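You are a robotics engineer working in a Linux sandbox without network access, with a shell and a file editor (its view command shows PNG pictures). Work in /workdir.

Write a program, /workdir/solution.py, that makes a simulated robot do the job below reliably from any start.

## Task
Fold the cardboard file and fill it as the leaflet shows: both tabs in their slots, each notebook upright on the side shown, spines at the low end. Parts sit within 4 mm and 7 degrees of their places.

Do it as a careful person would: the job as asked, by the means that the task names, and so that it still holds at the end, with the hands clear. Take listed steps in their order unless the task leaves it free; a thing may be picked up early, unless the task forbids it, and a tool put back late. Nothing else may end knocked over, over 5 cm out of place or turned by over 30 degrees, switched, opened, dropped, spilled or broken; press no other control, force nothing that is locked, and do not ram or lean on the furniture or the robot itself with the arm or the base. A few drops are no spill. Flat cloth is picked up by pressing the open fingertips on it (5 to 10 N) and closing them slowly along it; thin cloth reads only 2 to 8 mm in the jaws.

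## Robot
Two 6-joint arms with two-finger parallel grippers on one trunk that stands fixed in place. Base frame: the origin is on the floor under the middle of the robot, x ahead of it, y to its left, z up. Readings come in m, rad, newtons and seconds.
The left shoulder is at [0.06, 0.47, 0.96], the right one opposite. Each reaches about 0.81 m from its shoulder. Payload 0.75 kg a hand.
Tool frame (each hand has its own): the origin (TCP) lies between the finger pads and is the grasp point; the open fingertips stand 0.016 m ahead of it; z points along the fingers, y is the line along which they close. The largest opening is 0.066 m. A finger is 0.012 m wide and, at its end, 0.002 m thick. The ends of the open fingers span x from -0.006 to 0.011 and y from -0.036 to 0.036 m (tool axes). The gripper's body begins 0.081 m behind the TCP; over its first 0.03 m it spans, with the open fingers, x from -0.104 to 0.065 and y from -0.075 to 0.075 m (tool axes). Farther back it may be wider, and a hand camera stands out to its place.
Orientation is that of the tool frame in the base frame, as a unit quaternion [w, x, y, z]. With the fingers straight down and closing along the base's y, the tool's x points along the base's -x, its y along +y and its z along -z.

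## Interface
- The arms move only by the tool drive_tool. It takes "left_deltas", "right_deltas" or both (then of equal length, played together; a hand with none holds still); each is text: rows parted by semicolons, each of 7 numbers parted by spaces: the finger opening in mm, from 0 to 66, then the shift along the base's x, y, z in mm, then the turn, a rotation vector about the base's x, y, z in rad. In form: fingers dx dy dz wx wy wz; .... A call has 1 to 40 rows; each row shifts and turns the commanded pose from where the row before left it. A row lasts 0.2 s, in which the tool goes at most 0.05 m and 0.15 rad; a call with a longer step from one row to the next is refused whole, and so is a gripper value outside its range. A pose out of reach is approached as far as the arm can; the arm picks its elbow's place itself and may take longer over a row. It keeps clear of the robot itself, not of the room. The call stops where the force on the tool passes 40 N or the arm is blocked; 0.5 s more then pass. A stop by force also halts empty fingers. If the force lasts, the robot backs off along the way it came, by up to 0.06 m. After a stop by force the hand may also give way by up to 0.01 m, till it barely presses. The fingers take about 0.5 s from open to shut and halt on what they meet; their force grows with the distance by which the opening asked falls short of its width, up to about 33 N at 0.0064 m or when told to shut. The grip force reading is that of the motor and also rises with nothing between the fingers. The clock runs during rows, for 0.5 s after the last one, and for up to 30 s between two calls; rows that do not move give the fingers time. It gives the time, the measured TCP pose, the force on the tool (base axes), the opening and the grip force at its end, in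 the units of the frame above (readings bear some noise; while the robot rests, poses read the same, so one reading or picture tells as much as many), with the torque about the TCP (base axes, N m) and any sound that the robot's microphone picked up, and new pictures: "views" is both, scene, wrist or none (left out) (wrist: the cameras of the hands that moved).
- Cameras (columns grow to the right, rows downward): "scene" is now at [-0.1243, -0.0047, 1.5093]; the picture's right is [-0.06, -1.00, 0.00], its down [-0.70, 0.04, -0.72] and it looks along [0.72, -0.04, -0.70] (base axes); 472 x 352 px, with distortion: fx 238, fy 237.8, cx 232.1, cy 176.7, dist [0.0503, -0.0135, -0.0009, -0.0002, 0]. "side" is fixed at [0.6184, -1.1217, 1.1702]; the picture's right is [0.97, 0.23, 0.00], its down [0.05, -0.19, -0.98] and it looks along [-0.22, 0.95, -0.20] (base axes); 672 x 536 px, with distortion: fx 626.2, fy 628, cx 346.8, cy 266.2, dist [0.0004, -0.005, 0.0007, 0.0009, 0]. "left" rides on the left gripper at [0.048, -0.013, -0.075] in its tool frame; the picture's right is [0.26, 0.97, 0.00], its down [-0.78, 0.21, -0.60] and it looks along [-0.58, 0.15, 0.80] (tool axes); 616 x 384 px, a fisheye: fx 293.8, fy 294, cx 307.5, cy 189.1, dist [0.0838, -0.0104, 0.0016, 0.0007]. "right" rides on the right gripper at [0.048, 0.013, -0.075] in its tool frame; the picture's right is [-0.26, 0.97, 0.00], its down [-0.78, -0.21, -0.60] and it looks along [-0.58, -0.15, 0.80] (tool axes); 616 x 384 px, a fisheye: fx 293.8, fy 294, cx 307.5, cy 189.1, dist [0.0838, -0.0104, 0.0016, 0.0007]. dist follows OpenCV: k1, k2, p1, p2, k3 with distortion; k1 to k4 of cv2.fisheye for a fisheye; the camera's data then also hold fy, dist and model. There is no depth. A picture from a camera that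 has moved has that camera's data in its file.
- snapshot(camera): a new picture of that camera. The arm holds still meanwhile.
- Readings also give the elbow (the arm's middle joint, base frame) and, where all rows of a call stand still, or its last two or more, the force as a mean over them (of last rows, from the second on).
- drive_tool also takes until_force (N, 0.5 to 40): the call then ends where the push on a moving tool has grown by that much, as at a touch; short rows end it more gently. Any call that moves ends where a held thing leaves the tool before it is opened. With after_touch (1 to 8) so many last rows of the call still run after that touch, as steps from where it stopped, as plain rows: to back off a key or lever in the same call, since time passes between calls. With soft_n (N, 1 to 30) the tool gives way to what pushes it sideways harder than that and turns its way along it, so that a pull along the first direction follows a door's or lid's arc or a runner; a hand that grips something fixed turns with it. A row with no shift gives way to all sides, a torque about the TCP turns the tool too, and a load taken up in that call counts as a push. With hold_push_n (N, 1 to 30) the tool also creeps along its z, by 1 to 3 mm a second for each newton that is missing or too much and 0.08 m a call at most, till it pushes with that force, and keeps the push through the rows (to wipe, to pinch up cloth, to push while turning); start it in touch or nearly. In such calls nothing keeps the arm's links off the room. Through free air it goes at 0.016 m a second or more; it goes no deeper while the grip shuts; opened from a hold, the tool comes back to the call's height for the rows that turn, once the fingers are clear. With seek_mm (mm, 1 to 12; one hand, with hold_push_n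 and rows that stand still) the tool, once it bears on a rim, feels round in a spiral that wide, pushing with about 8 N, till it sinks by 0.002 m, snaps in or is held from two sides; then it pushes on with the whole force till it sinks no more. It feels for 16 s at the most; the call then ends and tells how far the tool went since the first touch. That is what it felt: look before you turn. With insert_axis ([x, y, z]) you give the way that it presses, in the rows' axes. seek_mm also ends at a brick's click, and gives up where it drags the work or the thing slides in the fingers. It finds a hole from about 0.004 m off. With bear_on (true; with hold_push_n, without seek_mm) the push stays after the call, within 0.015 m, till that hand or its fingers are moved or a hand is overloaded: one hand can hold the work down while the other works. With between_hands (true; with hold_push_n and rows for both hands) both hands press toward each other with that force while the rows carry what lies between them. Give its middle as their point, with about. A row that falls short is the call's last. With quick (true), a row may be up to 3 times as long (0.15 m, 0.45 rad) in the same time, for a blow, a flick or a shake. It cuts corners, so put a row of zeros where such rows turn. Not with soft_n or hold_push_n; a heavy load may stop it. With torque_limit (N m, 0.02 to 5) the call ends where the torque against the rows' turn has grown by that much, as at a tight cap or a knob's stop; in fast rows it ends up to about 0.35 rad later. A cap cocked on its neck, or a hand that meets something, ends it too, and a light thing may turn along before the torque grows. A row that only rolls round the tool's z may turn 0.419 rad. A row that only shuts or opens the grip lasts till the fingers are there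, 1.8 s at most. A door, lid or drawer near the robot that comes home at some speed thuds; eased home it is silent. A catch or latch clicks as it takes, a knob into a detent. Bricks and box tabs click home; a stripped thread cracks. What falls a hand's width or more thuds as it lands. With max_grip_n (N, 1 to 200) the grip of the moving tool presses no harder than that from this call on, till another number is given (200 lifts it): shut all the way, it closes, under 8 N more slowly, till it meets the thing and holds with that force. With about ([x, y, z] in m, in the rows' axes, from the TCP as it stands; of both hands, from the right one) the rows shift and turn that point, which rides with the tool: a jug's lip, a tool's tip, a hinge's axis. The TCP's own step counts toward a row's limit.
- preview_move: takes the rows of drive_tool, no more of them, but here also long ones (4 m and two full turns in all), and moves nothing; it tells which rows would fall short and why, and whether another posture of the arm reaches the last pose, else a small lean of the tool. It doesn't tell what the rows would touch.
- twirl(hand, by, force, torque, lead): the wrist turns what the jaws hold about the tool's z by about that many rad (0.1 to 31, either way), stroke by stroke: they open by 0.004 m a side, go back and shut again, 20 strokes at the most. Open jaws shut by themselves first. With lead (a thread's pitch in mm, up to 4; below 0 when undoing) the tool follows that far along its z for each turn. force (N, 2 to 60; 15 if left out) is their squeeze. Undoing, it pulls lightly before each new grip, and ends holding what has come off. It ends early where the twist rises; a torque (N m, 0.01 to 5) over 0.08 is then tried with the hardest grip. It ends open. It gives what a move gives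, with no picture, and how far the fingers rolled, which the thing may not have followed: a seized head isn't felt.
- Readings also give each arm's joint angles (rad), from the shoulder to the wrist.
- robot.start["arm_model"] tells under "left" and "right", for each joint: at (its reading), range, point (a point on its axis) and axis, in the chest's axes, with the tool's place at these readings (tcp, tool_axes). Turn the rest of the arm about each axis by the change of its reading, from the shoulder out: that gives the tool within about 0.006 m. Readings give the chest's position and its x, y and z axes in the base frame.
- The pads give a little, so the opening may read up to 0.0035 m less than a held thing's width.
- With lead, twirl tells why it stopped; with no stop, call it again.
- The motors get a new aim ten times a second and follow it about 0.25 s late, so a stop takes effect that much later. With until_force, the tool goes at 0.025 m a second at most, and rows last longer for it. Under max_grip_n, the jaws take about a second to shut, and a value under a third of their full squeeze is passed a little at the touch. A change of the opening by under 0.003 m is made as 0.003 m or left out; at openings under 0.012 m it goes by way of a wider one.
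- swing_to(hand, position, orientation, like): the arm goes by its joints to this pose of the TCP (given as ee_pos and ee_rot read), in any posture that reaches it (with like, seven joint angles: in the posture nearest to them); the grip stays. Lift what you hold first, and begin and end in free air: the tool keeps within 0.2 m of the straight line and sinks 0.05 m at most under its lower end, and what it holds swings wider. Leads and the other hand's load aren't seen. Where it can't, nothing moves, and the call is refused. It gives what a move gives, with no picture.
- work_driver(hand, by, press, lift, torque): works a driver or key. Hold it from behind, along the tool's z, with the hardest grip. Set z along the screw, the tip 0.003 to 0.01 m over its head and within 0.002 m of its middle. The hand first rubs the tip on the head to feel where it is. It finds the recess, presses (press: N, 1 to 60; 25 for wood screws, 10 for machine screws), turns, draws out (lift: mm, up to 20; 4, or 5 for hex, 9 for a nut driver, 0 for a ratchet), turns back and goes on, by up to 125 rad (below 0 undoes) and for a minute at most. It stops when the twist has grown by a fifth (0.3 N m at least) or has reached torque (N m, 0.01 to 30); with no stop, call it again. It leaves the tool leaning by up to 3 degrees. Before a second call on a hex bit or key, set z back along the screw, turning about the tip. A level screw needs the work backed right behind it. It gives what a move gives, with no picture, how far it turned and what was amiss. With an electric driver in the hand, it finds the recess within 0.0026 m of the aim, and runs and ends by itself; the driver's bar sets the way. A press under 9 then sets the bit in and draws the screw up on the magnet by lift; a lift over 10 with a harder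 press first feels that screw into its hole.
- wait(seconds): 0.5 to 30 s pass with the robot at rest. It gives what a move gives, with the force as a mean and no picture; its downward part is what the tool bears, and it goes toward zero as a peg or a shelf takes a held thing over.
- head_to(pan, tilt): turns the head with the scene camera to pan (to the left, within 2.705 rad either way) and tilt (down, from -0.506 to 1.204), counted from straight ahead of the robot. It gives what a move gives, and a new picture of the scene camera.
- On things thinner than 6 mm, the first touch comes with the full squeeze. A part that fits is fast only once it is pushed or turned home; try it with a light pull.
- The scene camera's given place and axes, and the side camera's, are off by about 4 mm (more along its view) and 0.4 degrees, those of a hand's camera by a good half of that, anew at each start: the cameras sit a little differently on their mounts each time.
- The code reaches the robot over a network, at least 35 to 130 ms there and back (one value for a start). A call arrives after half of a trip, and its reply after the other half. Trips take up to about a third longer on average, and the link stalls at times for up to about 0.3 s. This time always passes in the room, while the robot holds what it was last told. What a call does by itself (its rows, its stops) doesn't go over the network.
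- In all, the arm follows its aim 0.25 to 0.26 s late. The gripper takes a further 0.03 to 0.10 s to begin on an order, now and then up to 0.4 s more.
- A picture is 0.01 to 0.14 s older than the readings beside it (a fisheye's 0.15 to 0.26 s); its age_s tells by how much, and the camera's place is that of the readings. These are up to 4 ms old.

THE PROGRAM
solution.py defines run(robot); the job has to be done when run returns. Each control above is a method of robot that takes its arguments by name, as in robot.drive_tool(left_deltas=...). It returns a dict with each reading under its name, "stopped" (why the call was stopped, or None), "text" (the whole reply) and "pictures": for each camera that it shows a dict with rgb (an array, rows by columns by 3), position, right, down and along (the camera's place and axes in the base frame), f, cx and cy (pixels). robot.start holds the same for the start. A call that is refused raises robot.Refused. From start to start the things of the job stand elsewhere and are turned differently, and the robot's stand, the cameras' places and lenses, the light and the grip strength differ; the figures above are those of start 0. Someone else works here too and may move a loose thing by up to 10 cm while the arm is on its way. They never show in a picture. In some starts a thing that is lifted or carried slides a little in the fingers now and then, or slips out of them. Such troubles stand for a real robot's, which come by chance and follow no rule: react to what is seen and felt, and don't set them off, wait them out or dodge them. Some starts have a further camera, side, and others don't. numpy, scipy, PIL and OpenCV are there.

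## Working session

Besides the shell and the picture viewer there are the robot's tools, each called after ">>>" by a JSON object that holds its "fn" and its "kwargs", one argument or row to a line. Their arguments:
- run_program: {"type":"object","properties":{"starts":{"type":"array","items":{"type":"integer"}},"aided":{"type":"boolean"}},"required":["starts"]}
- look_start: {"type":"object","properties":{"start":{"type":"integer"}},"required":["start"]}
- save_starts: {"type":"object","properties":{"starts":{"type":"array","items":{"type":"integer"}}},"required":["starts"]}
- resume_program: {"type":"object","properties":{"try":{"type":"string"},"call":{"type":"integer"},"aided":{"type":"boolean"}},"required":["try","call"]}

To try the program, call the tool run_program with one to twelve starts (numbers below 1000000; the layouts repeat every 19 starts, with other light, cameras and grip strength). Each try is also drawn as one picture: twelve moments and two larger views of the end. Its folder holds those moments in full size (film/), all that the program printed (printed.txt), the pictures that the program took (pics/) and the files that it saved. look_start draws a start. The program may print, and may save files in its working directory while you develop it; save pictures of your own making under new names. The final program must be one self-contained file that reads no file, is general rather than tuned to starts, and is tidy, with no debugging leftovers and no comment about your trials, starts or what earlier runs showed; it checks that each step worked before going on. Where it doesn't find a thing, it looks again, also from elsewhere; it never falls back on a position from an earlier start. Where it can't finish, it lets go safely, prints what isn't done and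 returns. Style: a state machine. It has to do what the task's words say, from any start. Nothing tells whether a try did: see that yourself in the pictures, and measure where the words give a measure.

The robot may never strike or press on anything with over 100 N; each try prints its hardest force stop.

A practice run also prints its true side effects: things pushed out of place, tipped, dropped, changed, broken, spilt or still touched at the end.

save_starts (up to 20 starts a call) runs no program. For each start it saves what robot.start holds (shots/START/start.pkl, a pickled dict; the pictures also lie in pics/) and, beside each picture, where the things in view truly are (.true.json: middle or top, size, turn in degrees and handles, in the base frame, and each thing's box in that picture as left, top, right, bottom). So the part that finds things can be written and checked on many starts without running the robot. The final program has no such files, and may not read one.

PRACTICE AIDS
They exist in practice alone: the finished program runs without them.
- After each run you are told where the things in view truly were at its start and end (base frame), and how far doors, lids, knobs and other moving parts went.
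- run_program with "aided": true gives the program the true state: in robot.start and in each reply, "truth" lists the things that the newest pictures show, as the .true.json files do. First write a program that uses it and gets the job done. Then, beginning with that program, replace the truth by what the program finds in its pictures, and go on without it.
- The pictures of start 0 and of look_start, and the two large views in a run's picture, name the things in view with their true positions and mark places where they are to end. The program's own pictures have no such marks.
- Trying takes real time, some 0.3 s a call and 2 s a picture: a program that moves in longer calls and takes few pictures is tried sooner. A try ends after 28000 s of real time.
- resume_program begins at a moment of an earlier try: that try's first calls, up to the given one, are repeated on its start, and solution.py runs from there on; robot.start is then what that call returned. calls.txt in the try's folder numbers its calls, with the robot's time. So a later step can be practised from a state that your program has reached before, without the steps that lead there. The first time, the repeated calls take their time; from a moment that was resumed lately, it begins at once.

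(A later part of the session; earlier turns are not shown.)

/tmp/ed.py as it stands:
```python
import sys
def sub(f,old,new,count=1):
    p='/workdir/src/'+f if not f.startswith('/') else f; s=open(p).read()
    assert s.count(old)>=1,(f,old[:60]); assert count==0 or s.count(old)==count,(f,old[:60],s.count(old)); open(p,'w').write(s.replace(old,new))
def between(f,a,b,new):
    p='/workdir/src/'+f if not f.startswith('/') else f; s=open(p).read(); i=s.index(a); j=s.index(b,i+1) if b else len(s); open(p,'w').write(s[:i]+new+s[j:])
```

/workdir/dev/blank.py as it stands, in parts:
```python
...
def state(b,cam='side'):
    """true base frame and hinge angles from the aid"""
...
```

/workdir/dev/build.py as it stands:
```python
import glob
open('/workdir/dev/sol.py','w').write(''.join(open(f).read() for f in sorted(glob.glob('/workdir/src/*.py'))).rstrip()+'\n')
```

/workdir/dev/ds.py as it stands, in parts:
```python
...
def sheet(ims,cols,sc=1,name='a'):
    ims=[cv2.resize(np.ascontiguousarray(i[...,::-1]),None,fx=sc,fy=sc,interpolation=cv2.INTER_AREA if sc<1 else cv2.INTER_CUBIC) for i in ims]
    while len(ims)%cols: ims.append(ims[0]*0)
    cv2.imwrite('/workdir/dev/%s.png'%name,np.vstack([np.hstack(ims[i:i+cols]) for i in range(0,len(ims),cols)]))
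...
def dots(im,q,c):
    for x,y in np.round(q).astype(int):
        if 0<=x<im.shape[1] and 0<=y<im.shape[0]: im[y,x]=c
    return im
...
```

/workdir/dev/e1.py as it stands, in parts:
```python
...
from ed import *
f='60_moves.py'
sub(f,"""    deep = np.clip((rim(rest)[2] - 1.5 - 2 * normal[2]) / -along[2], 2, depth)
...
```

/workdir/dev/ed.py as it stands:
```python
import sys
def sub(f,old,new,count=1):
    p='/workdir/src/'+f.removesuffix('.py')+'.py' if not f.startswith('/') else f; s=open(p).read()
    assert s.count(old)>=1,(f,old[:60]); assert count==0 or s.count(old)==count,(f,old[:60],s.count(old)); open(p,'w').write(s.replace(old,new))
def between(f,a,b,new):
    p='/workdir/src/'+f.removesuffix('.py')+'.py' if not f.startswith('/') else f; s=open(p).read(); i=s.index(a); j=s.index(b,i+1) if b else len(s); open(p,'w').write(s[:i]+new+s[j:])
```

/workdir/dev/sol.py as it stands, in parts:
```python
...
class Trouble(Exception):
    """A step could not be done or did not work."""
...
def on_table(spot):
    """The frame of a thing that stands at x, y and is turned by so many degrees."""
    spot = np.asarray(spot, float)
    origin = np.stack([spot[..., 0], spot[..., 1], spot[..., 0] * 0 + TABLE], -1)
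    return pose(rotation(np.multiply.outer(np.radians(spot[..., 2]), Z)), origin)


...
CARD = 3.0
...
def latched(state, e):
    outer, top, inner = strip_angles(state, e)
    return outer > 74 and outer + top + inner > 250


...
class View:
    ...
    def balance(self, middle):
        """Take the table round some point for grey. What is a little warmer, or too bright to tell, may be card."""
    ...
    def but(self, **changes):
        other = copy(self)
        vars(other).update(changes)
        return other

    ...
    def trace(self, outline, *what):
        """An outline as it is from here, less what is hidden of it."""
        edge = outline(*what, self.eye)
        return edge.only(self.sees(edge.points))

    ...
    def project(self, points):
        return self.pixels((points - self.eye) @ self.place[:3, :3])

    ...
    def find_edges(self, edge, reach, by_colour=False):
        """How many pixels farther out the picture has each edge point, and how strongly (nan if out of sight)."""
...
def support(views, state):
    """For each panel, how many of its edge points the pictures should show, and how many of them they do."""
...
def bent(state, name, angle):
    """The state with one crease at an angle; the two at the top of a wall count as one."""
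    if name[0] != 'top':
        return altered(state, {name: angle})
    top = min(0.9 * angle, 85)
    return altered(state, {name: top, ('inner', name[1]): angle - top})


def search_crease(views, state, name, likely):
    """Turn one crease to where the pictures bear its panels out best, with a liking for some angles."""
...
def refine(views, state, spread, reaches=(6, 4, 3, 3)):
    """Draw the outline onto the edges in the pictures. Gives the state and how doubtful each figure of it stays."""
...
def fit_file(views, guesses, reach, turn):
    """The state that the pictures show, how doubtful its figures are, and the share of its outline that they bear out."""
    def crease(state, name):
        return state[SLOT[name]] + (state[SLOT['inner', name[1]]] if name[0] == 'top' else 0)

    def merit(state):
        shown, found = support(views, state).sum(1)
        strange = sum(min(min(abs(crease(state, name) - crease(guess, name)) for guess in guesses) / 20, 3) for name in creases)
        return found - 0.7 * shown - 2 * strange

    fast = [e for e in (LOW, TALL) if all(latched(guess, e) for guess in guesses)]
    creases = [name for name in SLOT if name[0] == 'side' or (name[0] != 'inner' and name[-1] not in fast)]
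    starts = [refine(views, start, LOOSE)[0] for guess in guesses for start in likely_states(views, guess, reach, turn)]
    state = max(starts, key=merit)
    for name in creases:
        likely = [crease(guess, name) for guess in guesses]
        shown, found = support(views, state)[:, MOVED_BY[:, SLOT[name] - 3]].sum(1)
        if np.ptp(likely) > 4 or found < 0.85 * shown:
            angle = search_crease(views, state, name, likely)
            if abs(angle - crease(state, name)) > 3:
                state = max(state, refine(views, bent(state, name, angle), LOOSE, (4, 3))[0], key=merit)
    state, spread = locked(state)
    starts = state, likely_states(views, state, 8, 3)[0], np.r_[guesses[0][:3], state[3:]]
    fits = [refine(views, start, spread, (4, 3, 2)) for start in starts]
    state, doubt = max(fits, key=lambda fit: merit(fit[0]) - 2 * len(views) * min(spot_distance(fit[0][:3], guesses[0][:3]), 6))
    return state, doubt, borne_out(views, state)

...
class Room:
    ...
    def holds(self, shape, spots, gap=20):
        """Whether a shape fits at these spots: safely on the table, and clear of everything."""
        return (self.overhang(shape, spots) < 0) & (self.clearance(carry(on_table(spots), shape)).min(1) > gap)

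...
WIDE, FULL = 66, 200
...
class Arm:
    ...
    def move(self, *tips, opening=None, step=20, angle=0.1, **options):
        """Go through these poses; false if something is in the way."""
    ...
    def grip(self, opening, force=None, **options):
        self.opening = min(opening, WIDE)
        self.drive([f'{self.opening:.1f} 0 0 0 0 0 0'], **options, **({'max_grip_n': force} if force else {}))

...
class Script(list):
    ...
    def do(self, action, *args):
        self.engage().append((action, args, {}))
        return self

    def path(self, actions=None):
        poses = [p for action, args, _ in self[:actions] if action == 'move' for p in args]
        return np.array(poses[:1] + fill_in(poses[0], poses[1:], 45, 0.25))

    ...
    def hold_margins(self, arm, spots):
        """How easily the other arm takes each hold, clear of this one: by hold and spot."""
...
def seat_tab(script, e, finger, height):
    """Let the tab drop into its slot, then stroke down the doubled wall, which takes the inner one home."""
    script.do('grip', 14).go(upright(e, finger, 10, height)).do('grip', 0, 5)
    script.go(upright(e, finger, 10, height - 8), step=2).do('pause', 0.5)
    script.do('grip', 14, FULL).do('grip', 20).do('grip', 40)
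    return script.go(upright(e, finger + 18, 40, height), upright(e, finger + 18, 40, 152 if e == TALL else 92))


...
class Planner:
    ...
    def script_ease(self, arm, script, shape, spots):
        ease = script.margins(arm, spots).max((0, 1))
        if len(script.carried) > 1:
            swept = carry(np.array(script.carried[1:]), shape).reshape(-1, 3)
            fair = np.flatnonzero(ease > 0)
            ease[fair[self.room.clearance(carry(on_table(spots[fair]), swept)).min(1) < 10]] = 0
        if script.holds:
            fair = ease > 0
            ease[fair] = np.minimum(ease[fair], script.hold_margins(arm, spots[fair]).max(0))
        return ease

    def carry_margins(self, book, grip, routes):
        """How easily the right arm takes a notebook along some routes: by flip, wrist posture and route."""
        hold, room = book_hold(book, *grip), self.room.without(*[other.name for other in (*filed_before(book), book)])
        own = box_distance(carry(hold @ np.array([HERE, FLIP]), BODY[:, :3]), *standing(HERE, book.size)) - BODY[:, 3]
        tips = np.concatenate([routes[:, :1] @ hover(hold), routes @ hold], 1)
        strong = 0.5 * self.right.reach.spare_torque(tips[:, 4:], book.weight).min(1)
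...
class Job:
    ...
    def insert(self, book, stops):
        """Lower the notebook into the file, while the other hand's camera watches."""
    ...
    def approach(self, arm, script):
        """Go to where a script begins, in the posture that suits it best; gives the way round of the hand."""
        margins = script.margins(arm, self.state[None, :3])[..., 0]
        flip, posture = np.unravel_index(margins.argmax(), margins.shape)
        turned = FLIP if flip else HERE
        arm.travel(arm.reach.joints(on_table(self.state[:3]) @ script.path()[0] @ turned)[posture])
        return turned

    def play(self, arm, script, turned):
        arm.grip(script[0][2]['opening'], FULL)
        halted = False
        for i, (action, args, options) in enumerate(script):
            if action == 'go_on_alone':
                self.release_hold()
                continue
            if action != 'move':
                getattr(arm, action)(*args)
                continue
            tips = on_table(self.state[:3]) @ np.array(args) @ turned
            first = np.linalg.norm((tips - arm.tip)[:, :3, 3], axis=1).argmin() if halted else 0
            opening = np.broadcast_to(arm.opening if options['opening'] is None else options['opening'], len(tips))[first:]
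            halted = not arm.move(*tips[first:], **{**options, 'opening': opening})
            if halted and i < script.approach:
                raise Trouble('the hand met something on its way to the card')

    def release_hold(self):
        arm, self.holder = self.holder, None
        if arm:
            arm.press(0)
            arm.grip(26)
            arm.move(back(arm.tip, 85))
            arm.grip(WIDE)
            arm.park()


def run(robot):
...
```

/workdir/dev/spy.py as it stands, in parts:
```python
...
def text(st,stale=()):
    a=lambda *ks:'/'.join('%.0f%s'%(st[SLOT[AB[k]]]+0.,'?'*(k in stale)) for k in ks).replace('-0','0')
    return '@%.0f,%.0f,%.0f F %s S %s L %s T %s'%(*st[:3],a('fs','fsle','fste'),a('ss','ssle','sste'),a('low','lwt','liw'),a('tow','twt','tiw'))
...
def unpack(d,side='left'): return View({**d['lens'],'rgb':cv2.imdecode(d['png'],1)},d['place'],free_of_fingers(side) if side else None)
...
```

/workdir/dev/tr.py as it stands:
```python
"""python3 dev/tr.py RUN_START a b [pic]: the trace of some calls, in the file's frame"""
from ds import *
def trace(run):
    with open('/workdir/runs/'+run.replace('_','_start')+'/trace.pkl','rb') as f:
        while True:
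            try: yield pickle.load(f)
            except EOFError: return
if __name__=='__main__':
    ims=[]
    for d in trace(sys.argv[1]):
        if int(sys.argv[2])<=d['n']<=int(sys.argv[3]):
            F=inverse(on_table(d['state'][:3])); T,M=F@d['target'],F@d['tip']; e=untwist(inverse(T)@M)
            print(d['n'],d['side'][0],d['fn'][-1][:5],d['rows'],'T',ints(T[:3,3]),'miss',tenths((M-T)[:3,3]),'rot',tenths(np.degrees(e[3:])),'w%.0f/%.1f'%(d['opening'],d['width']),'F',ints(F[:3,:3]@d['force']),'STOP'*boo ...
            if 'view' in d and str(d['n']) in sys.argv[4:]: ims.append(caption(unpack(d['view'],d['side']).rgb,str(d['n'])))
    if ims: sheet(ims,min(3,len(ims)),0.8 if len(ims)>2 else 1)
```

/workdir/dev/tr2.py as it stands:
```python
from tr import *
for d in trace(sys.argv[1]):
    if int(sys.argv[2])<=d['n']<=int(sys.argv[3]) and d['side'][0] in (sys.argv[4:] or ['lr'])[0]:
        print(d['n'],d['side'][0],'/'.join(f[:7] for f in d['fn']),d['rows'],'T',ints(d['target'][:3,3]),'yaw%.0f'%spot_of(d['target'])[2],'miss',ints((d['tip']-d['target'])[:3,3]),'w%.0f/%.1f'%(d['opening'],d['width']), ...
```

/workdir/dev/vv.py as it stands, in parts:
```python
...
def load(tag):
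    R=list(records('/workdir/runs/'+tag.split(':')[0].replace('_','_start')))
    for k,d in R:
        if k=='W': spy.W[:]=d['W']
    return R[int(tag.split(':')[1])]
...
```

View /workdir/dev/a.png

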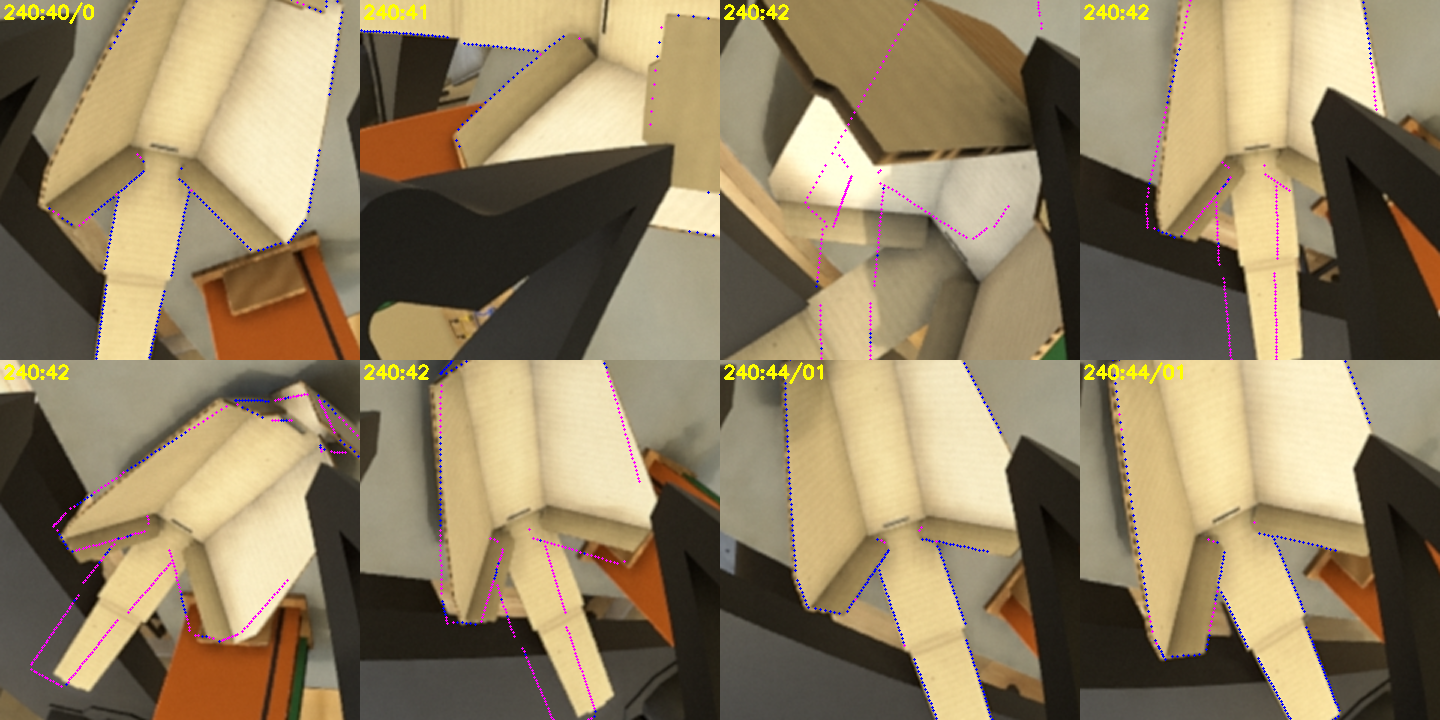

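```bash
cd /workdir; python3 - <<'E'
import sys; sys.path.insert(0,'dev')
from vv import *
k,d=load('096_240:42'); a=unpack(d['views'][0]).rgb; k,d=load('096_240:41'); b=unpack(d['view']).rgb
print(WALL_X, EAR_X, EAR_TIP); print(d['state'], d['true'])
sheet([b,a],2,1.25)
E
cat dev/p1.txt; ls runs/096_start240/pics | wc -l
```

```text
{1: (97.2, 218.1, 225.0, 343.8), -1: (97.2, 155.4, 162.2, 218.3)} 94.0 121.5
[ 363.7  169.  -128.7   53.8   65.3   67.2   55.1   60.4   64.3   35.8   -3.2    4.6   52.    68.1   13.5] [ 364.3  169.6 -128.6   54.3   64.2   63.    55.4   61.7   62.4   34.6    0.6    0.7   52.5   71.7    6.1]
432
```

View /workdir/dev/a.png

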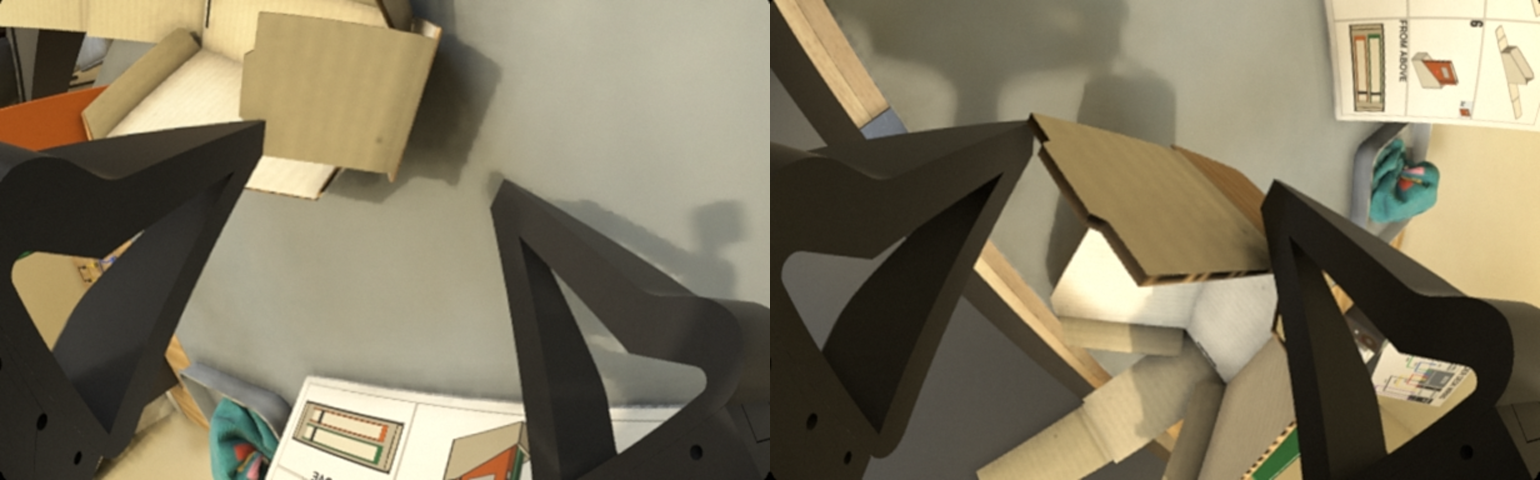

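```bash
cd /workdir; for f in runs/0[789]*/out.txt; do awk -v f=$(basename $(dirname $f)) '/latch low wall/{match(prev,/L [-0-9?\/]+/); a=substr(prev,RSTART,RLENGTH); match($0,/L [-0-9?\/]+/); b=substr($0,RSTART,RLENGTH); print f, $4, a, "->", b, ($0~/click/?"click":""), ($0~/thud/?"THUD":"")} /@/{prev=$0}' $f; done | sed 's/_start/_/' | awk '{printf "%s | ", $0; if (NR%2==0) print ""}' | cut -c1-170; cat dev/p1.txt
```

```text
070_12 wall:0(0.44) L 50/41/28 -> L 44/45/55   | 070_12 wall:1(0.48) L 44/45/55 -> L 39/42/44   | 
070_12 wall:0(0.57) L 39/42/44 -> L 13/54/30   | 070_12 wall:1(0.46) L 49/54/30 -> L 49/37/92   | 
070_12 wall:1(0.34) L 49/37/92 -> L 49/36/94   | 070_17 wall:0(0.51) L 52/74/0 -> L 85/85/94 click  | 
070_5 wall:0(0.57) L 52/69/6 -> L 85/86/94 click  | 070_9 wall:1(0.38) L 51/65/8 -> L 85/82/97 click  | 
070_9 wall:1(0.36) L 50/76/58 -> L 57/66/57   | 070_9 wall:1(0.28) L 57/66/57 -> L 57/66/57   | 
071_17 wall:0(0.51) L 53/86/2 -> L 84/86/93 click  | 072_12 wall:0(0.55) L 49/83/2 -> L 83/82/97 click  | 
072_3 wall:0(0.57) L 50/80/3 -> L 83/83/96 click  | 074_13 wall:0(0.32) L 57/82/2 -> L 84/88/92 click  | 
074_17 wall:0(0.59) L 56/81/2 -> L 84/84/95 click  | 074_6 wall:0(0.44) L 56/82/2 -> L 84/87/92 click  | 
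074_8 wall:0(0.39) L 55/79/2 -> L 83/84/95 click  | 075_13 wall:1(0.31) L 56/81/2 -> L 84/84/95 click  | 
075_17 wall:0(0.45) L 56/81/2 -> L 84/86/94 click  | 075_2 wall:0(0.51) L 56/80/2 -> L 84/84/95 click  | 
075_6 wall:0(0.60) L 54/82/2 -> L 83/84/96 click  | 076_17 wall:1(0.60) L 54/79/2 -> L 84/82/97 click  | 
076_17 wall:0(0.42) L 52/82/55 -> L 80/89/90 click  | 077_13 wall:0(0.31) L 56/82/2 -> L 84/84/96 click  | 
077_17 wall:0(0.48) L 55/81/2 -> L 84/84/95 click  | 077_2 wall:0(0.51) L 56/81/2 -> L 84/84/95 click  | 
077_6 wall:0(0.60) L 56/81/2 -> L 84/87/92 click  | 080_13 wall:0(0.35) L 53/67/14 -> L 86/82/98 click  | 
080_17 wall:0(0.44) L 53/68/15 -> L 86/76/103   | 080_17 wall:1(0.50) L 53/74/64 -> L 52/74/64   | 
080_17 wall:0(0.46) L 52/74/64 -> L 53/74/64   | 080_17 wall:1(0.23) L 53/74/64 -> L 86/80/99   | 
080_2 wall:0(0.39) L 46/61/19 -> L 41/54/55   | 080_2 wall:1(0.41) L 41/55/55 -> L 45/68/59   | 
080_2 wall:0(0.32) L 44/68/59 -> L 48/68/60   | 080_2 wall:1(0.57) L 48/68/60 -> L 47/66/62   | 
080_4 wall:0(0.38) L 45/60/28 -> L 37/28/48   | 080_4 wall:1(0.52) L 37/28/48 -> L 43/20/52   | 
080_4 wall:0(0.53) L 43/20/52 -> L 44/34/72   | 080_4 wall:1(0.48) L 44/34/72 -> L 43/22/72   | 
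081_17 wall:0(0.35) L 53/70/10 -> L 87/88/91   | 081_2 wall:0(0.47) L 53/62/24 -> L 87/84/95   | 
081_4 wall:0(0.32) L 53/68/16 -> L 87/83/96   | 081_8 wall:2(0.41) L 53/72/3 -> L 87/86/93   | 
088_230 wall:1(0.30) L 52/75/2 -> L 86/84/95 click  | 088_232 wall:0(0.21) L 53/62/25 -> L 88/81/98 click  | 
088_241 wall:0(0.46) L 52/63/24 -> L 87/86/94 click  | 091_213 wall:0(0.30) L 53/63/24 -> L 88/86/93 click  | 
091_243 wall:0(0.24) L 53/66/18 -> L 87/83/96 click  | 091_244 wall:0(0.27) L 53/72/10 -> L 87/87/92 click  | 
091_247 wall:0(0.43) L 52/61/25 -> L 88/84/95 click  | 092_213 wall:0(0.28) L 53/66/16 -> L 87/86/94 click  | 
092_247 wall:0(0.47) L 52/62/25 -> L 88/81/98 click  | 092_250 wall:0(0.30) L 54/69/12 -> L 87/85/94 click  | 
094_244 wall:3(0.36) L 52/76/2 -> L 53/87/42   | 094_244 wall:3(0.31) L 53/87/42 -> L 86/86/93 click  | 
094_247 wall:0(0.41) L 52/65/16 -> L 88/83/96 click  | 094_248 wall:0(0.42) L 53/68/12 -> L 87/85/95 click  | 
094_256 wall:0(0.44) L 52/62/23 -> L 88/85/94 click  | 095_211 wall:0(0.38) L 54/70/12 -> L 87/88/92 click  | 
095_233 wall:0(0.41) L 53/69/15 -> L 87/84/95 click  | 095_234 wall:0(0.43) L 53/66/18 -> L 87/85/95 click  | 
095_235 wall:0(0.41) L 53/63/23 -> L 88/84/96 click  | 096_236 wall:0(0.45) L 52/66/14 -> L 87/86/93 click  | 
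096_238 wall:0(0.40) L 52/64/20 -> L 88/83/97 click  | 096_239 wall:0(0.41) L 52/63/23 -> L 88/82/97 click  | 
096_240 wall:0(0.34) L 52/72/6 -> L 42/28/7  THUD | 096_240 wall:1(0.09) L 42/28/7 -> L 40/45/11   | 
096_240 wall:0(0.44) L 47/64/11 -> L 86/83/96 click  | 
```

```bash
cd /workdir; for f in runs/0{88,89,9?}*/out.txt; do awk -v f=$(basename $(dirname $f)) '/latch tall wall/{match(prev,/T [-0-9?\/]+/); a=substr(prev,RSTART,RLENGTH); match($0,/T [-0-9?\/]+/); b=substr($0,RSTART,RLENGTH); print f, a, "->", b, ($0~/click/?"click":""), ($0~/thud/?"THUD":"")} /@/{prev=$0}' $f; done | sed 's/_start/_/' | awk '{printf "%s | ", $0; if (NR%3==0) print ""}' | cut -c1-170; echo; cat dev/p1.txt; python3 dev/tr2.py 094_244 0 900 l | grep -B3 -A12 "w33/" | cut -c1-100 | sed -n 1,24p
```

```text
088_230 T 44/84/2 -> T 84/90/90 click  | 088_232 T 46/85/2 -> T 86/95/85 click  | 088_241 T 46/85/2 -> T 86/94/86 click  | 
091_213 T 46/84/2 -> T 86/95/84 click  | 091_243 T 46/85/2 -> T 85/88/92 click  | 091_244 T 46/84/2 -> T 85/93/86 click  | 
091_247 T 44/84/2 -> T 86/96/84 click  | 092_213 T 45/84/2 -> T 86/96/84 click  | 092_247 T 46/84/2 -> T 86/96/84 click  | 
092_250 T 46/84/2 -> T 85/92/88 click  | 094_244 T 45/84/2 -> T 84/94/86 click  | 094_247 T 46/84/2 -> T 86/96/84 click  | 
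094_248 T 45/85/2 -> T 85/83/96 click  | 094_256 T 45/84/2 -> T 48/96/65   | 094_256 T 47/96/65 -> T 84/95/85 click  | 
095_211 T 45/85/2 -> T 85/95/84 click  | 095_233 T 45/84/2 -> T 86/92/88 click  | 095_234 T 46/84/2 -> T 86/94/86 click  | 
095_235 T 45/84/2 -> T 86/87/92 click  | 096_236 T 45/85/2 -> T 86/97/83 click  | 096_238 T 46/83/2 -> T 86/95/85 click  | 
096_239 T 46/84/2 -> T 86/97/83 click  | 096_240 T 46/85/2 -> T 85/88/92 click  | 

10 [525 294 -122]: 3>l[480 320 -80] 7>l[380 340 -80] 14>l[420 180 -110] 18>l[420 160 110] 22>l[340 0 80] 22:((15,3),(0,160),(0))(0.41) 23:((30,5),(0,212),(0))(0.54) 119s
0 [369 180 -71]: 1>l[420 160 -70] 5>l[440 100 -30] 10>l[360 360 -90] 13>l[400 300 -40] 16>l[380 100 -90] 22>l[320 40 130] 22:((75,-16),(0,160),(0))(0.28) 23:((72,0),(0,212),(4))(0.23) 101s
671 l fold/move 1 T 468,146,774 yaw158 miss 1,-1,1 w47/46.7 F -6,6,2 
672 l fold/move 1 T 466,142,774 yaw158 miss 2,0,2 w42/42.1 F -6,6,1 
673 l fold/move 1 T 465,139,774 yaw158 miss 2,-1,2 w37/35.2 F -7,5,3 
674 l fold/move 1 T 464,136,774 yaw158 miss 2,-1,2 w33/32.2 F -6,6,2 
675 l fold/move 1 T 463,133,774 yaw158 miss 3,1,3 w29/26.9 F -6,5,2 
676 l fold/move 1 T 462,131,774 yaw158 miss 2,0,3 w26/25.3 F -7,6,3 
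677 l fold/move 6 T 459,123,781 yaw158 miss 1,1,-4 w26/24.6 F 8,-6,-3 
678 l fold/move 1 T 459,125,781 yaw158 miss -1,0,-4 w22/20.5 F 8,-5,-3 
679 l fold/move 1 T 460,126,780 yaw158 miss 0,0,-3 w19/19.1 F 5,-3,-3 
680 l fold/move 1 T 460,127,780 yaw158 miss 0,0,-3 w16/15.2 F 7,-6,-2 
681 l fold/move 1 T 461,129,779 yaw158 miss -1,-1,-2 w13/15.0 F 7,-5,1 
682 l fold/grip 1 T 461,129,779 yaw158 miss -1,-1,-2 w0/14.3 F 2,-1,0 
683 l fold/press 4 T 461,129,779 yaw158 miss -2,0,-5 w0/14.3 F -4,2,6 
684 l fold/move 9 T 456,117,779 yaw158 miss -2,2,-3 w0/8.5 F -5,6,8 
685 l fold/pause 1 T 456,117,779 yaw158 miss -2,2,-4 w0/8.5 F -6,6,8 
686 l fold/grip 1 T 456,117,779 yaw158 miss -3,1,-5 w13/12.6 F -5,4,5 
```

```bash
cd /workdir; cat > dev/edit.py <<'E'
from ed import *
sub('80_job','''        if script.holds:
            hold = script.holds[script.hold_margins(arm, self.state[None, :3]).argmax()]
            self.holder = arm.partner
            self.play(self.holder, hold, self.approach(self.holder, hold))
            if not CARD - 3.5 < self.holder.width < 4 * CARD:
                raise Trouble('the other hand missed the side')
        self.play(arm, script, turned)
        self.release_hold()
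        arm.grip(WIDE)
''','''        if script.holds and not self.hold(arm, script):
            raise Trouble('the other hand missed the side')
        self.play(arm, script, turned)
        arm.grip(WIDE)
        self.release_hold()
''')
between('80_job','    def play(','    def release_hold(','''    def play(self, arm, script, turned):
        arm.grip(script[0][2]['opening'], FULL)
        halted, clicks = False, arm.clicks
        for i, (action, args, options) in enumerate(script):
            if action == 'go_on_alone':
                self.release_hold()
            elif action == 'hold_unless_clicked':
                if arm.clicks == clicks:
                    self.hold(arm, script)
            elif action == 'move':
                tips = on_table(self.state[:3]) @ np.array(args) @ turned
                first = np.linalg.norm((tips - arm.tip)[:, :3, 3], axis=1).argmin() if halted else 0
                opening = np.broadcast_to(arm.opening if options['opening'] is None else options['opening'], len(tips))[first:]
                halted = not arm.move(*tips[first:], **{**options, 'opening': opening})
                if halted and i < script.approach:
                    raise Trouble('the hand met something on its way to the card')
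            else:
                getattr(arm, action)(*args)

    def hold(self, arm, script):
        """Grip the file with the other hand; false if its fingers miss the card."""
        hold = script.holds[script.hold_margins(arm, self.state[None, :3]).argmax()]
        self.holder = arm.partner
        self.play(self.holder, hold, self.approach(self.holder, hold))
        return CARD - 3.5 < self.holder.width < 4 * CARD

''')
sub('60_moves','''    """Let the tab drop into its slot, then stroke down the doubled wall, which takes the inner one home."""''','''    """Let the tab drop into its slot, then stroke down the doubled wall, which takes the inner one home.

    A wall that has not latched springs against both fingers, and the file would come up with them.
    """''')
sub('60_moves',"step=2).do('pause', 0.5)\n    script.do('grip', 14, FULL)","step=2).do('pause', 0.5).do('hold_unless_clicked')\n    script.do('grip', 14, FULL)")
E
python3 dev/edit.py && python3 dev/build.py; python3 - <<'E'
import sys; sys.path.insert(0,'dev')
from vv import *
ims=[]
for n in (44,46):
    k,d=load('096_240:%d'%n); print(n,d['creases'],[text(g) for g in d['guesses']],text(d['found']),text(d['true']))
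    for p in d['views']:
        v=unpack(p); w=v.balance(d['true'][:2]).but(boxes=d['boxes']); e=w.trace(contour,d['found']); m,pk=w.find_edges(e,3); im=v.rgb.copy()
        Q=v.project(e.points); dots(im,Q[pk>.25],(0,0,255)); dots(im,Q[~(pk>.25)],(255,0,255)); ims.append(im)
sheet(ims,3,0.8)
E
```

```text
44 {('outer', -1)} ['@360,140,-130 F 51/63/66 S 53/53/58 L 39/84/94 T 38/-4/5', '@374,84,-139 F 51/63/66 S 53/53/58 L 39/84/94 T 38/-4/5'] @361,139,-130 F 51/63/63 S 53/53/64 L 37/75/101 T 37/-3/4 @362,140,-130 F 51/64/63 S 54/60/62 L 42/28/7 T 36/1/1
46 {('outer', -1)} ['@360,160,-130 F 51/63/63 S 53/53/64 L 37/75/101 T 37/-3/4', '@361,139,-130 F 51/63/63 S 53/53/64 L 37/75/101 T 37/-3/4'] @358,160,-130 F 51/64/63 S 54/59/65 L 41/75/103 T 38/-4/3 @358,161,-130 F 51/64/63 S 54/60/62 L 42/28/7 T 35/1/1
```

View /workdir/dev/a.png

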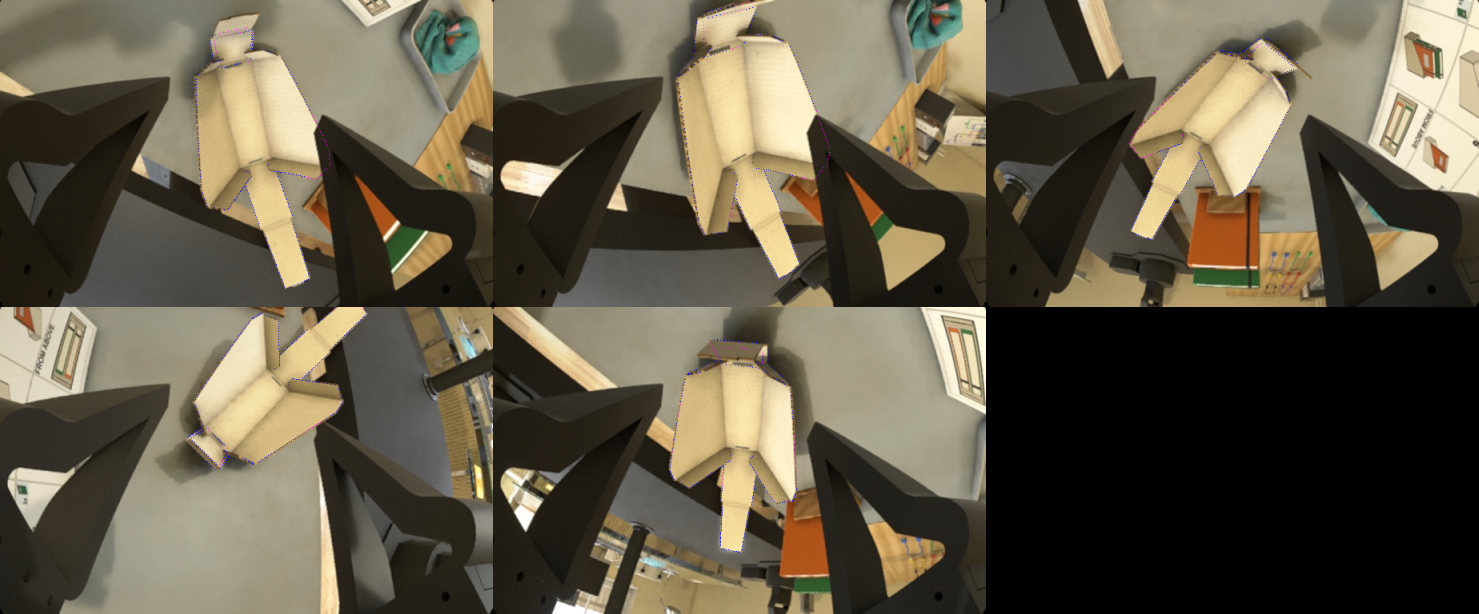

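```bash
cd /workdir; cat src/30_card.py; cat dev/ff.py dev/f4.py; cat dev/p1.txt
```

```text
# ---------------------------------------------------------------- the file
# Its frame: the origin under the middle of the floor, x to the tall end, y to the second side.
# Its state: x, y and turn on the table, then the angle of each crease.

FIRST, SECOND, LOW, TALL = -1, 1, -1, 1
CARD = 3.0
Panel = namedtuple('Panel', 'parent point axis outline')
WALL_X = {TALL: (97.2, 218.1, 225.0, 343.8), LOW: (97.2, 155.4, 162.2, 218.3)}
EAR_X, EAR_TIP, SIDE_Y = 94.0, 121.5, 31.5


def band(x0, x1, w0, w1):
    return np.array([(x0, -w0), (x1, -w1), (x1, w1), (x0, w0)])


def side_top(x):
    return min(152.7, 89.3 + (x + EAR_X) * 63.4 / 152.5)


def cut_blank():
    panels = {'floor': Panel(None, None, None, band(-97.2, 97.2, SIDE_Y, SIDE_Y))}
    for s in (FIRST, SECOND):
        outline = [(-EAR_X, SIDE_Y), (-EAR_X, 89.3), (58.5, 152.7), (EAR_X, 152.7), (EAR_X, SIDE_Y)]
        panels['side', s] = Panel('floor', (0, s * SIDE_Y, CARD / 2), s * X, np.array(outline) * (1, s))
        for e, root, tip in ((LOW, 87.5, 75.5), (TALL, 149.5, 138.7)):
            outline = [(EAR_X, 35), (EAR_X, root), (EAR_TIP, tip), (EAR_TIP, 39), (EAR_TIP - 4, 35)]
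            panels['ear', s, e] = Panel(('side', s), (e * EAR_X, 0, CARD / 2), -e * Y, np.array(outline) * (e, s))
    for e, x in WALL_X.items():
        parent = 'floor'
        for i, (part, w0, w1) in enumerate((('outer', 33, 33), ('top', 28.7, 28.7), ('inner', 28.8, 25.6))):
            panels[part, e] = Panel(parent, (e * x[i], 0, CARD / 2), -e * Y, band(e * x[i], e * x[i + 1], w0, w1))
            parent = part, e
    return panels


PANELS = cut_blank()
NUMBER = {name: i for i, name in enumerate(PANELS)}
SLOT = {name: i + 2 for name, i in NUMBER.items() if i}


def lineage(name):
    return [] if name == 'floor' else lineage(PANELS[name].parent) + [name]


def altered(state, changes):
    state = np.array(state, float)
    for name, angle in changes.items():
        state[SLOT[name]] = angle
    return state


def strip_angles(state, e):
    return state[[SLOT[part, e] for part in ('outer', 'top', 'inner')]]


def curled_over(state, e):
    return strip_angles(state, e)[1:].sum() > 66


def latched(state, e):
    outer, top, inner = strip_angles(state, e)
    return outer > 74 and outer + top + inner > 250


def panel_frame(name, state):
    """Takes a point of the flat blank to where this panel has it, in the file's frame."""
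    frame = HERE
    for link in lineage(name):
        frame = frame @ hinge(PANELS[link].point, PANELS[link].axis, state[..., SLOT[link]])
    return frame


def panel_frames(state):
    """The frames of all panels in the base frame: (..., panels, 4, 4)."""
    frames = {'floor': on_table(state[..., :3])}
    for name, slot in SLOT.items():
        panel = PANELS[name]
        frames[name] = frames[panel.parent] @ hinge(panel.point, panel.axis, state[..., slot])
    return np.stack(list(frames.values()), -3)


def edges_of(outline):
    """Start, direction, outward normal and length of each edge of a convex outline."""
    for a, b in zip(outline, np.roll(outline, -1, 0)):
        along = unit(b - a)
        out = np.array([along[1], -along[0]])
        yield a, along, out * np.sign(out @ (a - outline.mean(0))), np.linalg.norm(b - a)


def model_blank(spacing=4.0):
    """Points along all edges with their outward normals and panels, and the faces of each panel."""
    points, normals, owners, faces = [], [], [], []
    for i, panel in enumerate(PANELS.values()):
        planes = [(0, 0, -1, 0), (0, 0, 1, -CARD)]
        for a, along, out, length in edges_of(panel.outline):
            planes.append((*out, 0, -out @ a))
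            n = int((length - 3) / spacing)
            for t in (np.arange(n) - (n - 1) / 2) * spacing + length / 2:
                points.append((*(a + t * along), CARD / 2))
                normals.append((*out, 0))
                owners.append(i)
        faces.append((planes + planes[2:])[:7])
    return np.array(points), np.array(normals), np.array(owners), np.array(faces, float)


EDGE_POINTS, EDGE_NORMALS, EDGE_PANEL, FACES = model_blank()
MOVED_BY = np.array([[link in lineage(name) for link in SLOT] for name in PANELS])
HINGE_POINTS = np.array([PANELS[name].point for name in SLOT])
HINGE_AXES = np.array([PANELS[name].axis for name in SLOT])


def each(frames, points, w=1):
    """Row by row, points (w=1) or directions (w=0) carried by their own frames."""
    return (frames[..., :3, :3] @ points[..., None])[..., 0] + w * frames[..., :3, 3]


def shape_of(state):
    """Points all over the file, in its own frame."""
    frames = panel_frames(np.r_[0, 0, 0, state[3:]])
    corners = [carry(frame, np.insert(panel.outline, 2, CARD / 2, 1)) for frame, panel in zip(frames, PANELS.values())]
    return np.vstack([*corners, each(frames[EDGE_PANEL], EDGE_POINTS)[::8]]) - TABLE * Z


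def card_distance(state, points):
    """How far points of the base frame are from each panel: (..., panels)."""
    planes = FACES @ inverse(panel_frames(state))
    out = np.maximum(np.tensordot(points, planes[..., :3], (-1, -1)) + planes[..., 3], 0)
    return np.hypot(out[..., :2].max(-1), out[..., 2:].max(-1))


def cast(frames, eye, rays):
    """The first panel that each unit ray meets (-1 for none), and how far away."""
    planes = (FACES @ inverse(frames)).reshape(-1, 4)
    slope = (planes[:, :3] @ rays.T).reshape(len(PANELS), 7, -1)
    t = -(planes @ np.append(eye, 1)).reshape(-1, 7, 1) / np.where(slope == 0, 1e-9, slope)
    enter, leave = np.where(slope < 0, t, 0).max(1), np.where(slope >= 0, t, np.inf).min(1)
    depth = np.where(enter < leave, enter, np.inf)
    return np.where(np.isfinite(depth.min(0)), depth.argmin(0), -1), depth.min(0)


FREE_EDGE = (card_distance(np.zeros(15), EDGE_POINTS + TABLE * Z) < 0.5).sum(1) == 1
SHOULDER_EDGE = np.isin(EDGE_PANEL, [NUMBER['top', e] for e in (LOW, TALL)]) & ~FREE_EDGE


class Contour(namedtuple('Contour', 'points across rim panel outer foot')):
    """Points round the faces that show.

    Rim is the width of the cut beside them. Outer ones have no card behind; at a wall's foot they lie in its shade.
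    """

    def only(self, which):
        return Contour(*[part[which] for part in self])


def contour(state, eye):
    frames = panel_frames(state)
    own = frames[EDGE_PANEL]
    points, out, face = each(own, EDGE_POINTS), each(own, EDGE_NORMALS, 0), own[:, :3, 2]
    face = face * np.sign((face * (eye - points)).sum(1))[:, None]
    across = unit(np.cross(np.cross(face, out), points - eye))
    across *= np.sign((across * out).sum(1))[:, None]
    points, rim = points + CARD / 2 * face, CARD * np.maximum(-(across * face).sum(1), 0)
    far = np.linalg.norm(points - eye, axis=1)
    _, depth = cast(frames, eye, unit(points - 0.3 * across - eye))
    behind, depth_behind = cast(frames, eye, unit(points + (rim + np.where(FREE_EDGE, 3, 1))[:, None] * across - eye))
    inner = (behind != EDGE_PANEL) & (depth_behind > far + np.where(FREE_EDGE, 6, 20))
    inner |= SHOULDER_EDGE & (abs((frames[behind, :3, 2] * face).sum(1)) < 0.5)
    foot = ~FREE_EDGE & (points[:, 2] < TABLE + 5)
    beyond = rim * np.where(FREE_EDGE, 0.5 * (behind >= 0), 1)
    edge = Contour(points + beyond[:, None] * across, across, rim - beyond, EDGE_PANEL, behind < 0, foot)
    return edge.only((depth > far - 5) & (edge.outer | inner))


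def state_slopes(state, edge):
    """How far each edge point moves across itself for a unit change of each figure of the state."""
    frames = panel_frames(state)
    pivots = np.vstack([frames[0, :3, 3], each(frames[1:], HINGE_POINTS)])
    axes = np.vstack([Z, each(frames[1:], HINGE_AXES, 0)])
    slopes = np.radians(turning(edge, axes, pivots))
    slopes[:, 1:] *= MOVED_BY[edge.panel]
    return np.hstack([edge.across[:, :2], slopes])


def turning(edge, axes, pivots):
    return (np.cross(axes, edge.points[:, None] - pivots) * edge.across[:, None]).sum(-1)

"""finished-file data: all records with a finished file"""
from ds import *
import spy
def finished(globs=('08[2-9]_*','09*_*','1*_*')):
    out=[]
    for g in globs:
        for run in sorted(glob.glob('/workdir/runs/'+g)):
            if not os.path.exists(run+'/data.pkl'): continue
            st=None; spy.W[:]=HERE
            for i,(k,d) in enumerate(records(run)):
                tag=os.path.basename(run).replace('start','')+':%d'%i
                if k=='W': spy.W[:]=d['W']
                if k in('file','hover'): st=d['true']
                if k=='book':
                    if st is None: st=d['state']
                    st=true_file(d['truth'],st)[0]
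                    b=[x for x in BOOKS if x.name==d['book']][0]
                    d['tb']={x.name:true_book(d['truth'],x)[0] for x in BOOKS if x.name+' notebook' in d['truth']}
                if k in('file','book','hover') and st is not None and min(st[SLOT['side',s]] for s in(-1,1))>80 and latched(st,1) and latched(st,-1):
                    d['true']=st; d['kind']=k; d['tag']=tag; out.append(d)
    return out
if __name__=='__main__':
    F=finished(); pickle.dump(F,open('/tmp/F.pkl','wb'))
    print(Counter((d['tag'].split(':')[0],d['kind'],d['side']) for d in F))
    print(np.round([d['true'][3:] for d in F if d['kind']=='file'][::4],1))
from ds import *
from multiprocessing import Pool
F=[d for d in pickle.load(open('/tmp/F.pkl','rb')) if d.get('views') and (d['kind']=='file' or (d['kind']=='book' and d['side']=='left' and not d['held']))]
def prep(d,n=2):
    st=d['true']; boxes=list(d["boxes"])+[PLATFORM]
    if d['kind']=='book': b=[x for x in BOOKS if x.name==d['book']][0]; boxes=[*d['filed'].values(),*d['arm'],standing(d['frame'],b.size),PLATFORM]
    return [unpack(p,'left').balance(st[:2]).but(boxes=boxes) for p in d["views"][:n]]
def err(t,s): return spot_of(inverse(on_table(t[:3]))@on_table(s[:3]))
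def one(i):
    d=F[i]; rng=np.random.default_rng(i); V=prep(d); t=d['true']; g=locked(t)[0]; g[SLOT['side',-1]]=g[SLOT['side',1]]=90
    near=g.copy(); near[:3]+=rng.normal(0,2,3); far=g.copy(); a=rng.uniform(0,7); far[:3]+=(*(rng.uniform(40,100)*np.array([np.cos(a),np.sin(a)])),rng.uniform(-40,40))
    s,doubt,q=fit_file(V,[near],24,9); out=[err(t,s),q,doubt[:2].max(),support(V,t).sum(1)]
    if WIDE:
        s2,_,q2=fit_file(V,[far],24,9); s3,_,q3=fit_file(V,[far],160,60); out+=[q2,np.hypot(*err(t,s2)[:2]),q3,np.hypot(*err(t,s3)[:2])]
    return out
WIDE=len(sys.argv)>1
if __name__=='__main__':
    R=Pool(2).map(one,range(len(F)),1)
    for d,r in zip(F,R): print(d['tag'][4:],d['kind'][0],tenths(r[0]),'q%.2f d%.1f n%d'%(r[1],r[2],r[3][0]),*(['| %.2f(%.0f) wide %.2f(%.0f)'%tuple(r[4:])] if WIDE else []))
    for k in 'fb':
        E=np.array([r[0] for d,r in zip(F,R) if d['kind'][0]==k and r[1]>0.5 and r[3][0]>60]); print(k,len(E),'med',tenths(np.median(E,0)),'p90',tenths(np.percentile(abs(E),90,axis=0)))
10 [525 294 -122]: 3>l[480 320 -80] 7>l[380 340 -80] 14>l[420 180 -110] 18>l[420 160 110] 22>l[340 0 80] 22:((15,3),(0,160),(0))(0.41) 23:((30,5),(0,212),(0))(0.54) 119s
0 [369 180 -71]: 1>l[420 160 -70] 5>l[440 100 -30] 10>l[360 360 -90] 13>l[400 300 -40] 16>l[380 100 -90] 22>l[320 40 130] 22:((75,-16),(0,160),(0))(0.28) 23:((72,0),(0,212),(4))(0.23) 101s
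1 [354 132 -69]: 1>l[420 100 -60] 5>l[460 60 -70] 7>l[380 0 -50] 10>l[360 300 -80] 13>l[360 220 -50] 15>l[380 80 -100] 22>l[380 -60 -20] 22:((75,-16),(0,160),(1))(0.31) 23:((60,3),(0,212),(2))(0.31) 77s
```

```bash
cd /workdir; cat > dev/edit.py <<'E'
from ed import *
sub('80_job','''        arm.grip(WIDE)
        self.release_hold()

    def approach''','''        self.release_hold()
        arm.grip(WIDE)

    def approach''')
sub('45_fit','''        if np.ptp(likely) > 4 or found < 0.85 * shown:
''','''        if np.ptp(likely) > 4 or found < 0.85 * shown or (crease(state, name) > 150 and not latched(state, name[1])):
''')
E
python3 dev/edit.py && python3 dev/build.py; python3 - <<'E'
import sys; sys.path.insert(0,'dev')
from vv import *
for n in (42,44,46):
    k,d=load('096_240:%d'%n); V=[unpack(p).balance(d['true'][:2]).but(boxes=d['boxes']) for p in d['views']]
    for m in range(2,len(V)+1):
        s,doubt,q=fit_file(V[:m],d['guesses'],24,9); print(n,m,text(s),'%.2f'%q)
E
```

```text
42 2 @374,212,-131 F 58/65/56 S 53/51/54 L 55/50/6 T 32/0/7 0.32
42 3 @414,195,-129 F 42/51/66 S 65/60/65 L 52/14/2 T 42/-10/-2 0.30
42 4 @396,123,-138 F 65/31/75 S 55/66/75 L 50/79/23 T 46/-2/-2 0.49
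44 2 @361,140,-130 F 51/63/62 S 53/55/65 L 37/35/4 T 37/-3/3 0.98
44 3 @361,139,-130 F 51/63/63 S 53/54/64 L 37/75/101 T 37/-3/4 0.94
46 2 @358,160,-130 F 51/64/63 S 54/59/65 L 41/75/103 T 38/-4/3 0.94
```

```bash
cd /workdir; python3 - <<'E'
import sys; sys.path.insert(0,'dev')
from vv import *
for n in (44,46):
    k,d=load('096_240:%d'%n); V=[unpack(p).balance(d['true'][:2]).but(boxes=d['boxes']) for p in d['views']]
    st=d['found']; name=('top',-1); a=search_crease(V,st,name,[178]); s2=refine(V,bent(st,name,a),LOOSE,(4,3))[0]; s3=refine(V,bent(st,name,35),LOOSE,(4,3))[0]
    print(n,a,text(s2),text(s3))
    for s in (st,s2,s3):
        S=support(V,s); print(S.sum(1),(S[1]-.7*S[0]).sum().round(1),S[:,-3:].ravel())
E
```

```text
44 42 @361,140,-130 F 51/64/63 S 53/54/64 L 39/35/3 T 37/-3/3 @361,139,-130 F 51/63/63 S 53/54/64 L 38/32/6 T 37/-3/3
[940.5 885.6] 227.3 [74.  55.5 60.  70.4 34.3 43.5]
[912.5 895.8] 257.0 [69.   4.  77.  67.1  4.  76.1]
[910.5 891.9] 254.5 [69.   2.  77.  66.   2.  75.4]
46 174 @358,160,-130 F 51/64/63 S 53/60/65 L 40/86/92 T 38/-5/2 @358,160,-130 F 51/64/63 S 53/60/65 L 41/30/6 T 38/-5/2
[664.5 625.6] 160.5 [71.  39.  37.5 68.8 32.8 20.3]
[661.  620.6] 157.9 [71.  39.  36.5 68.8 32.6 18.8]
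[652.  627.7] 171.3 [39.  13.  85.5 39.  12.6 75.6]
```

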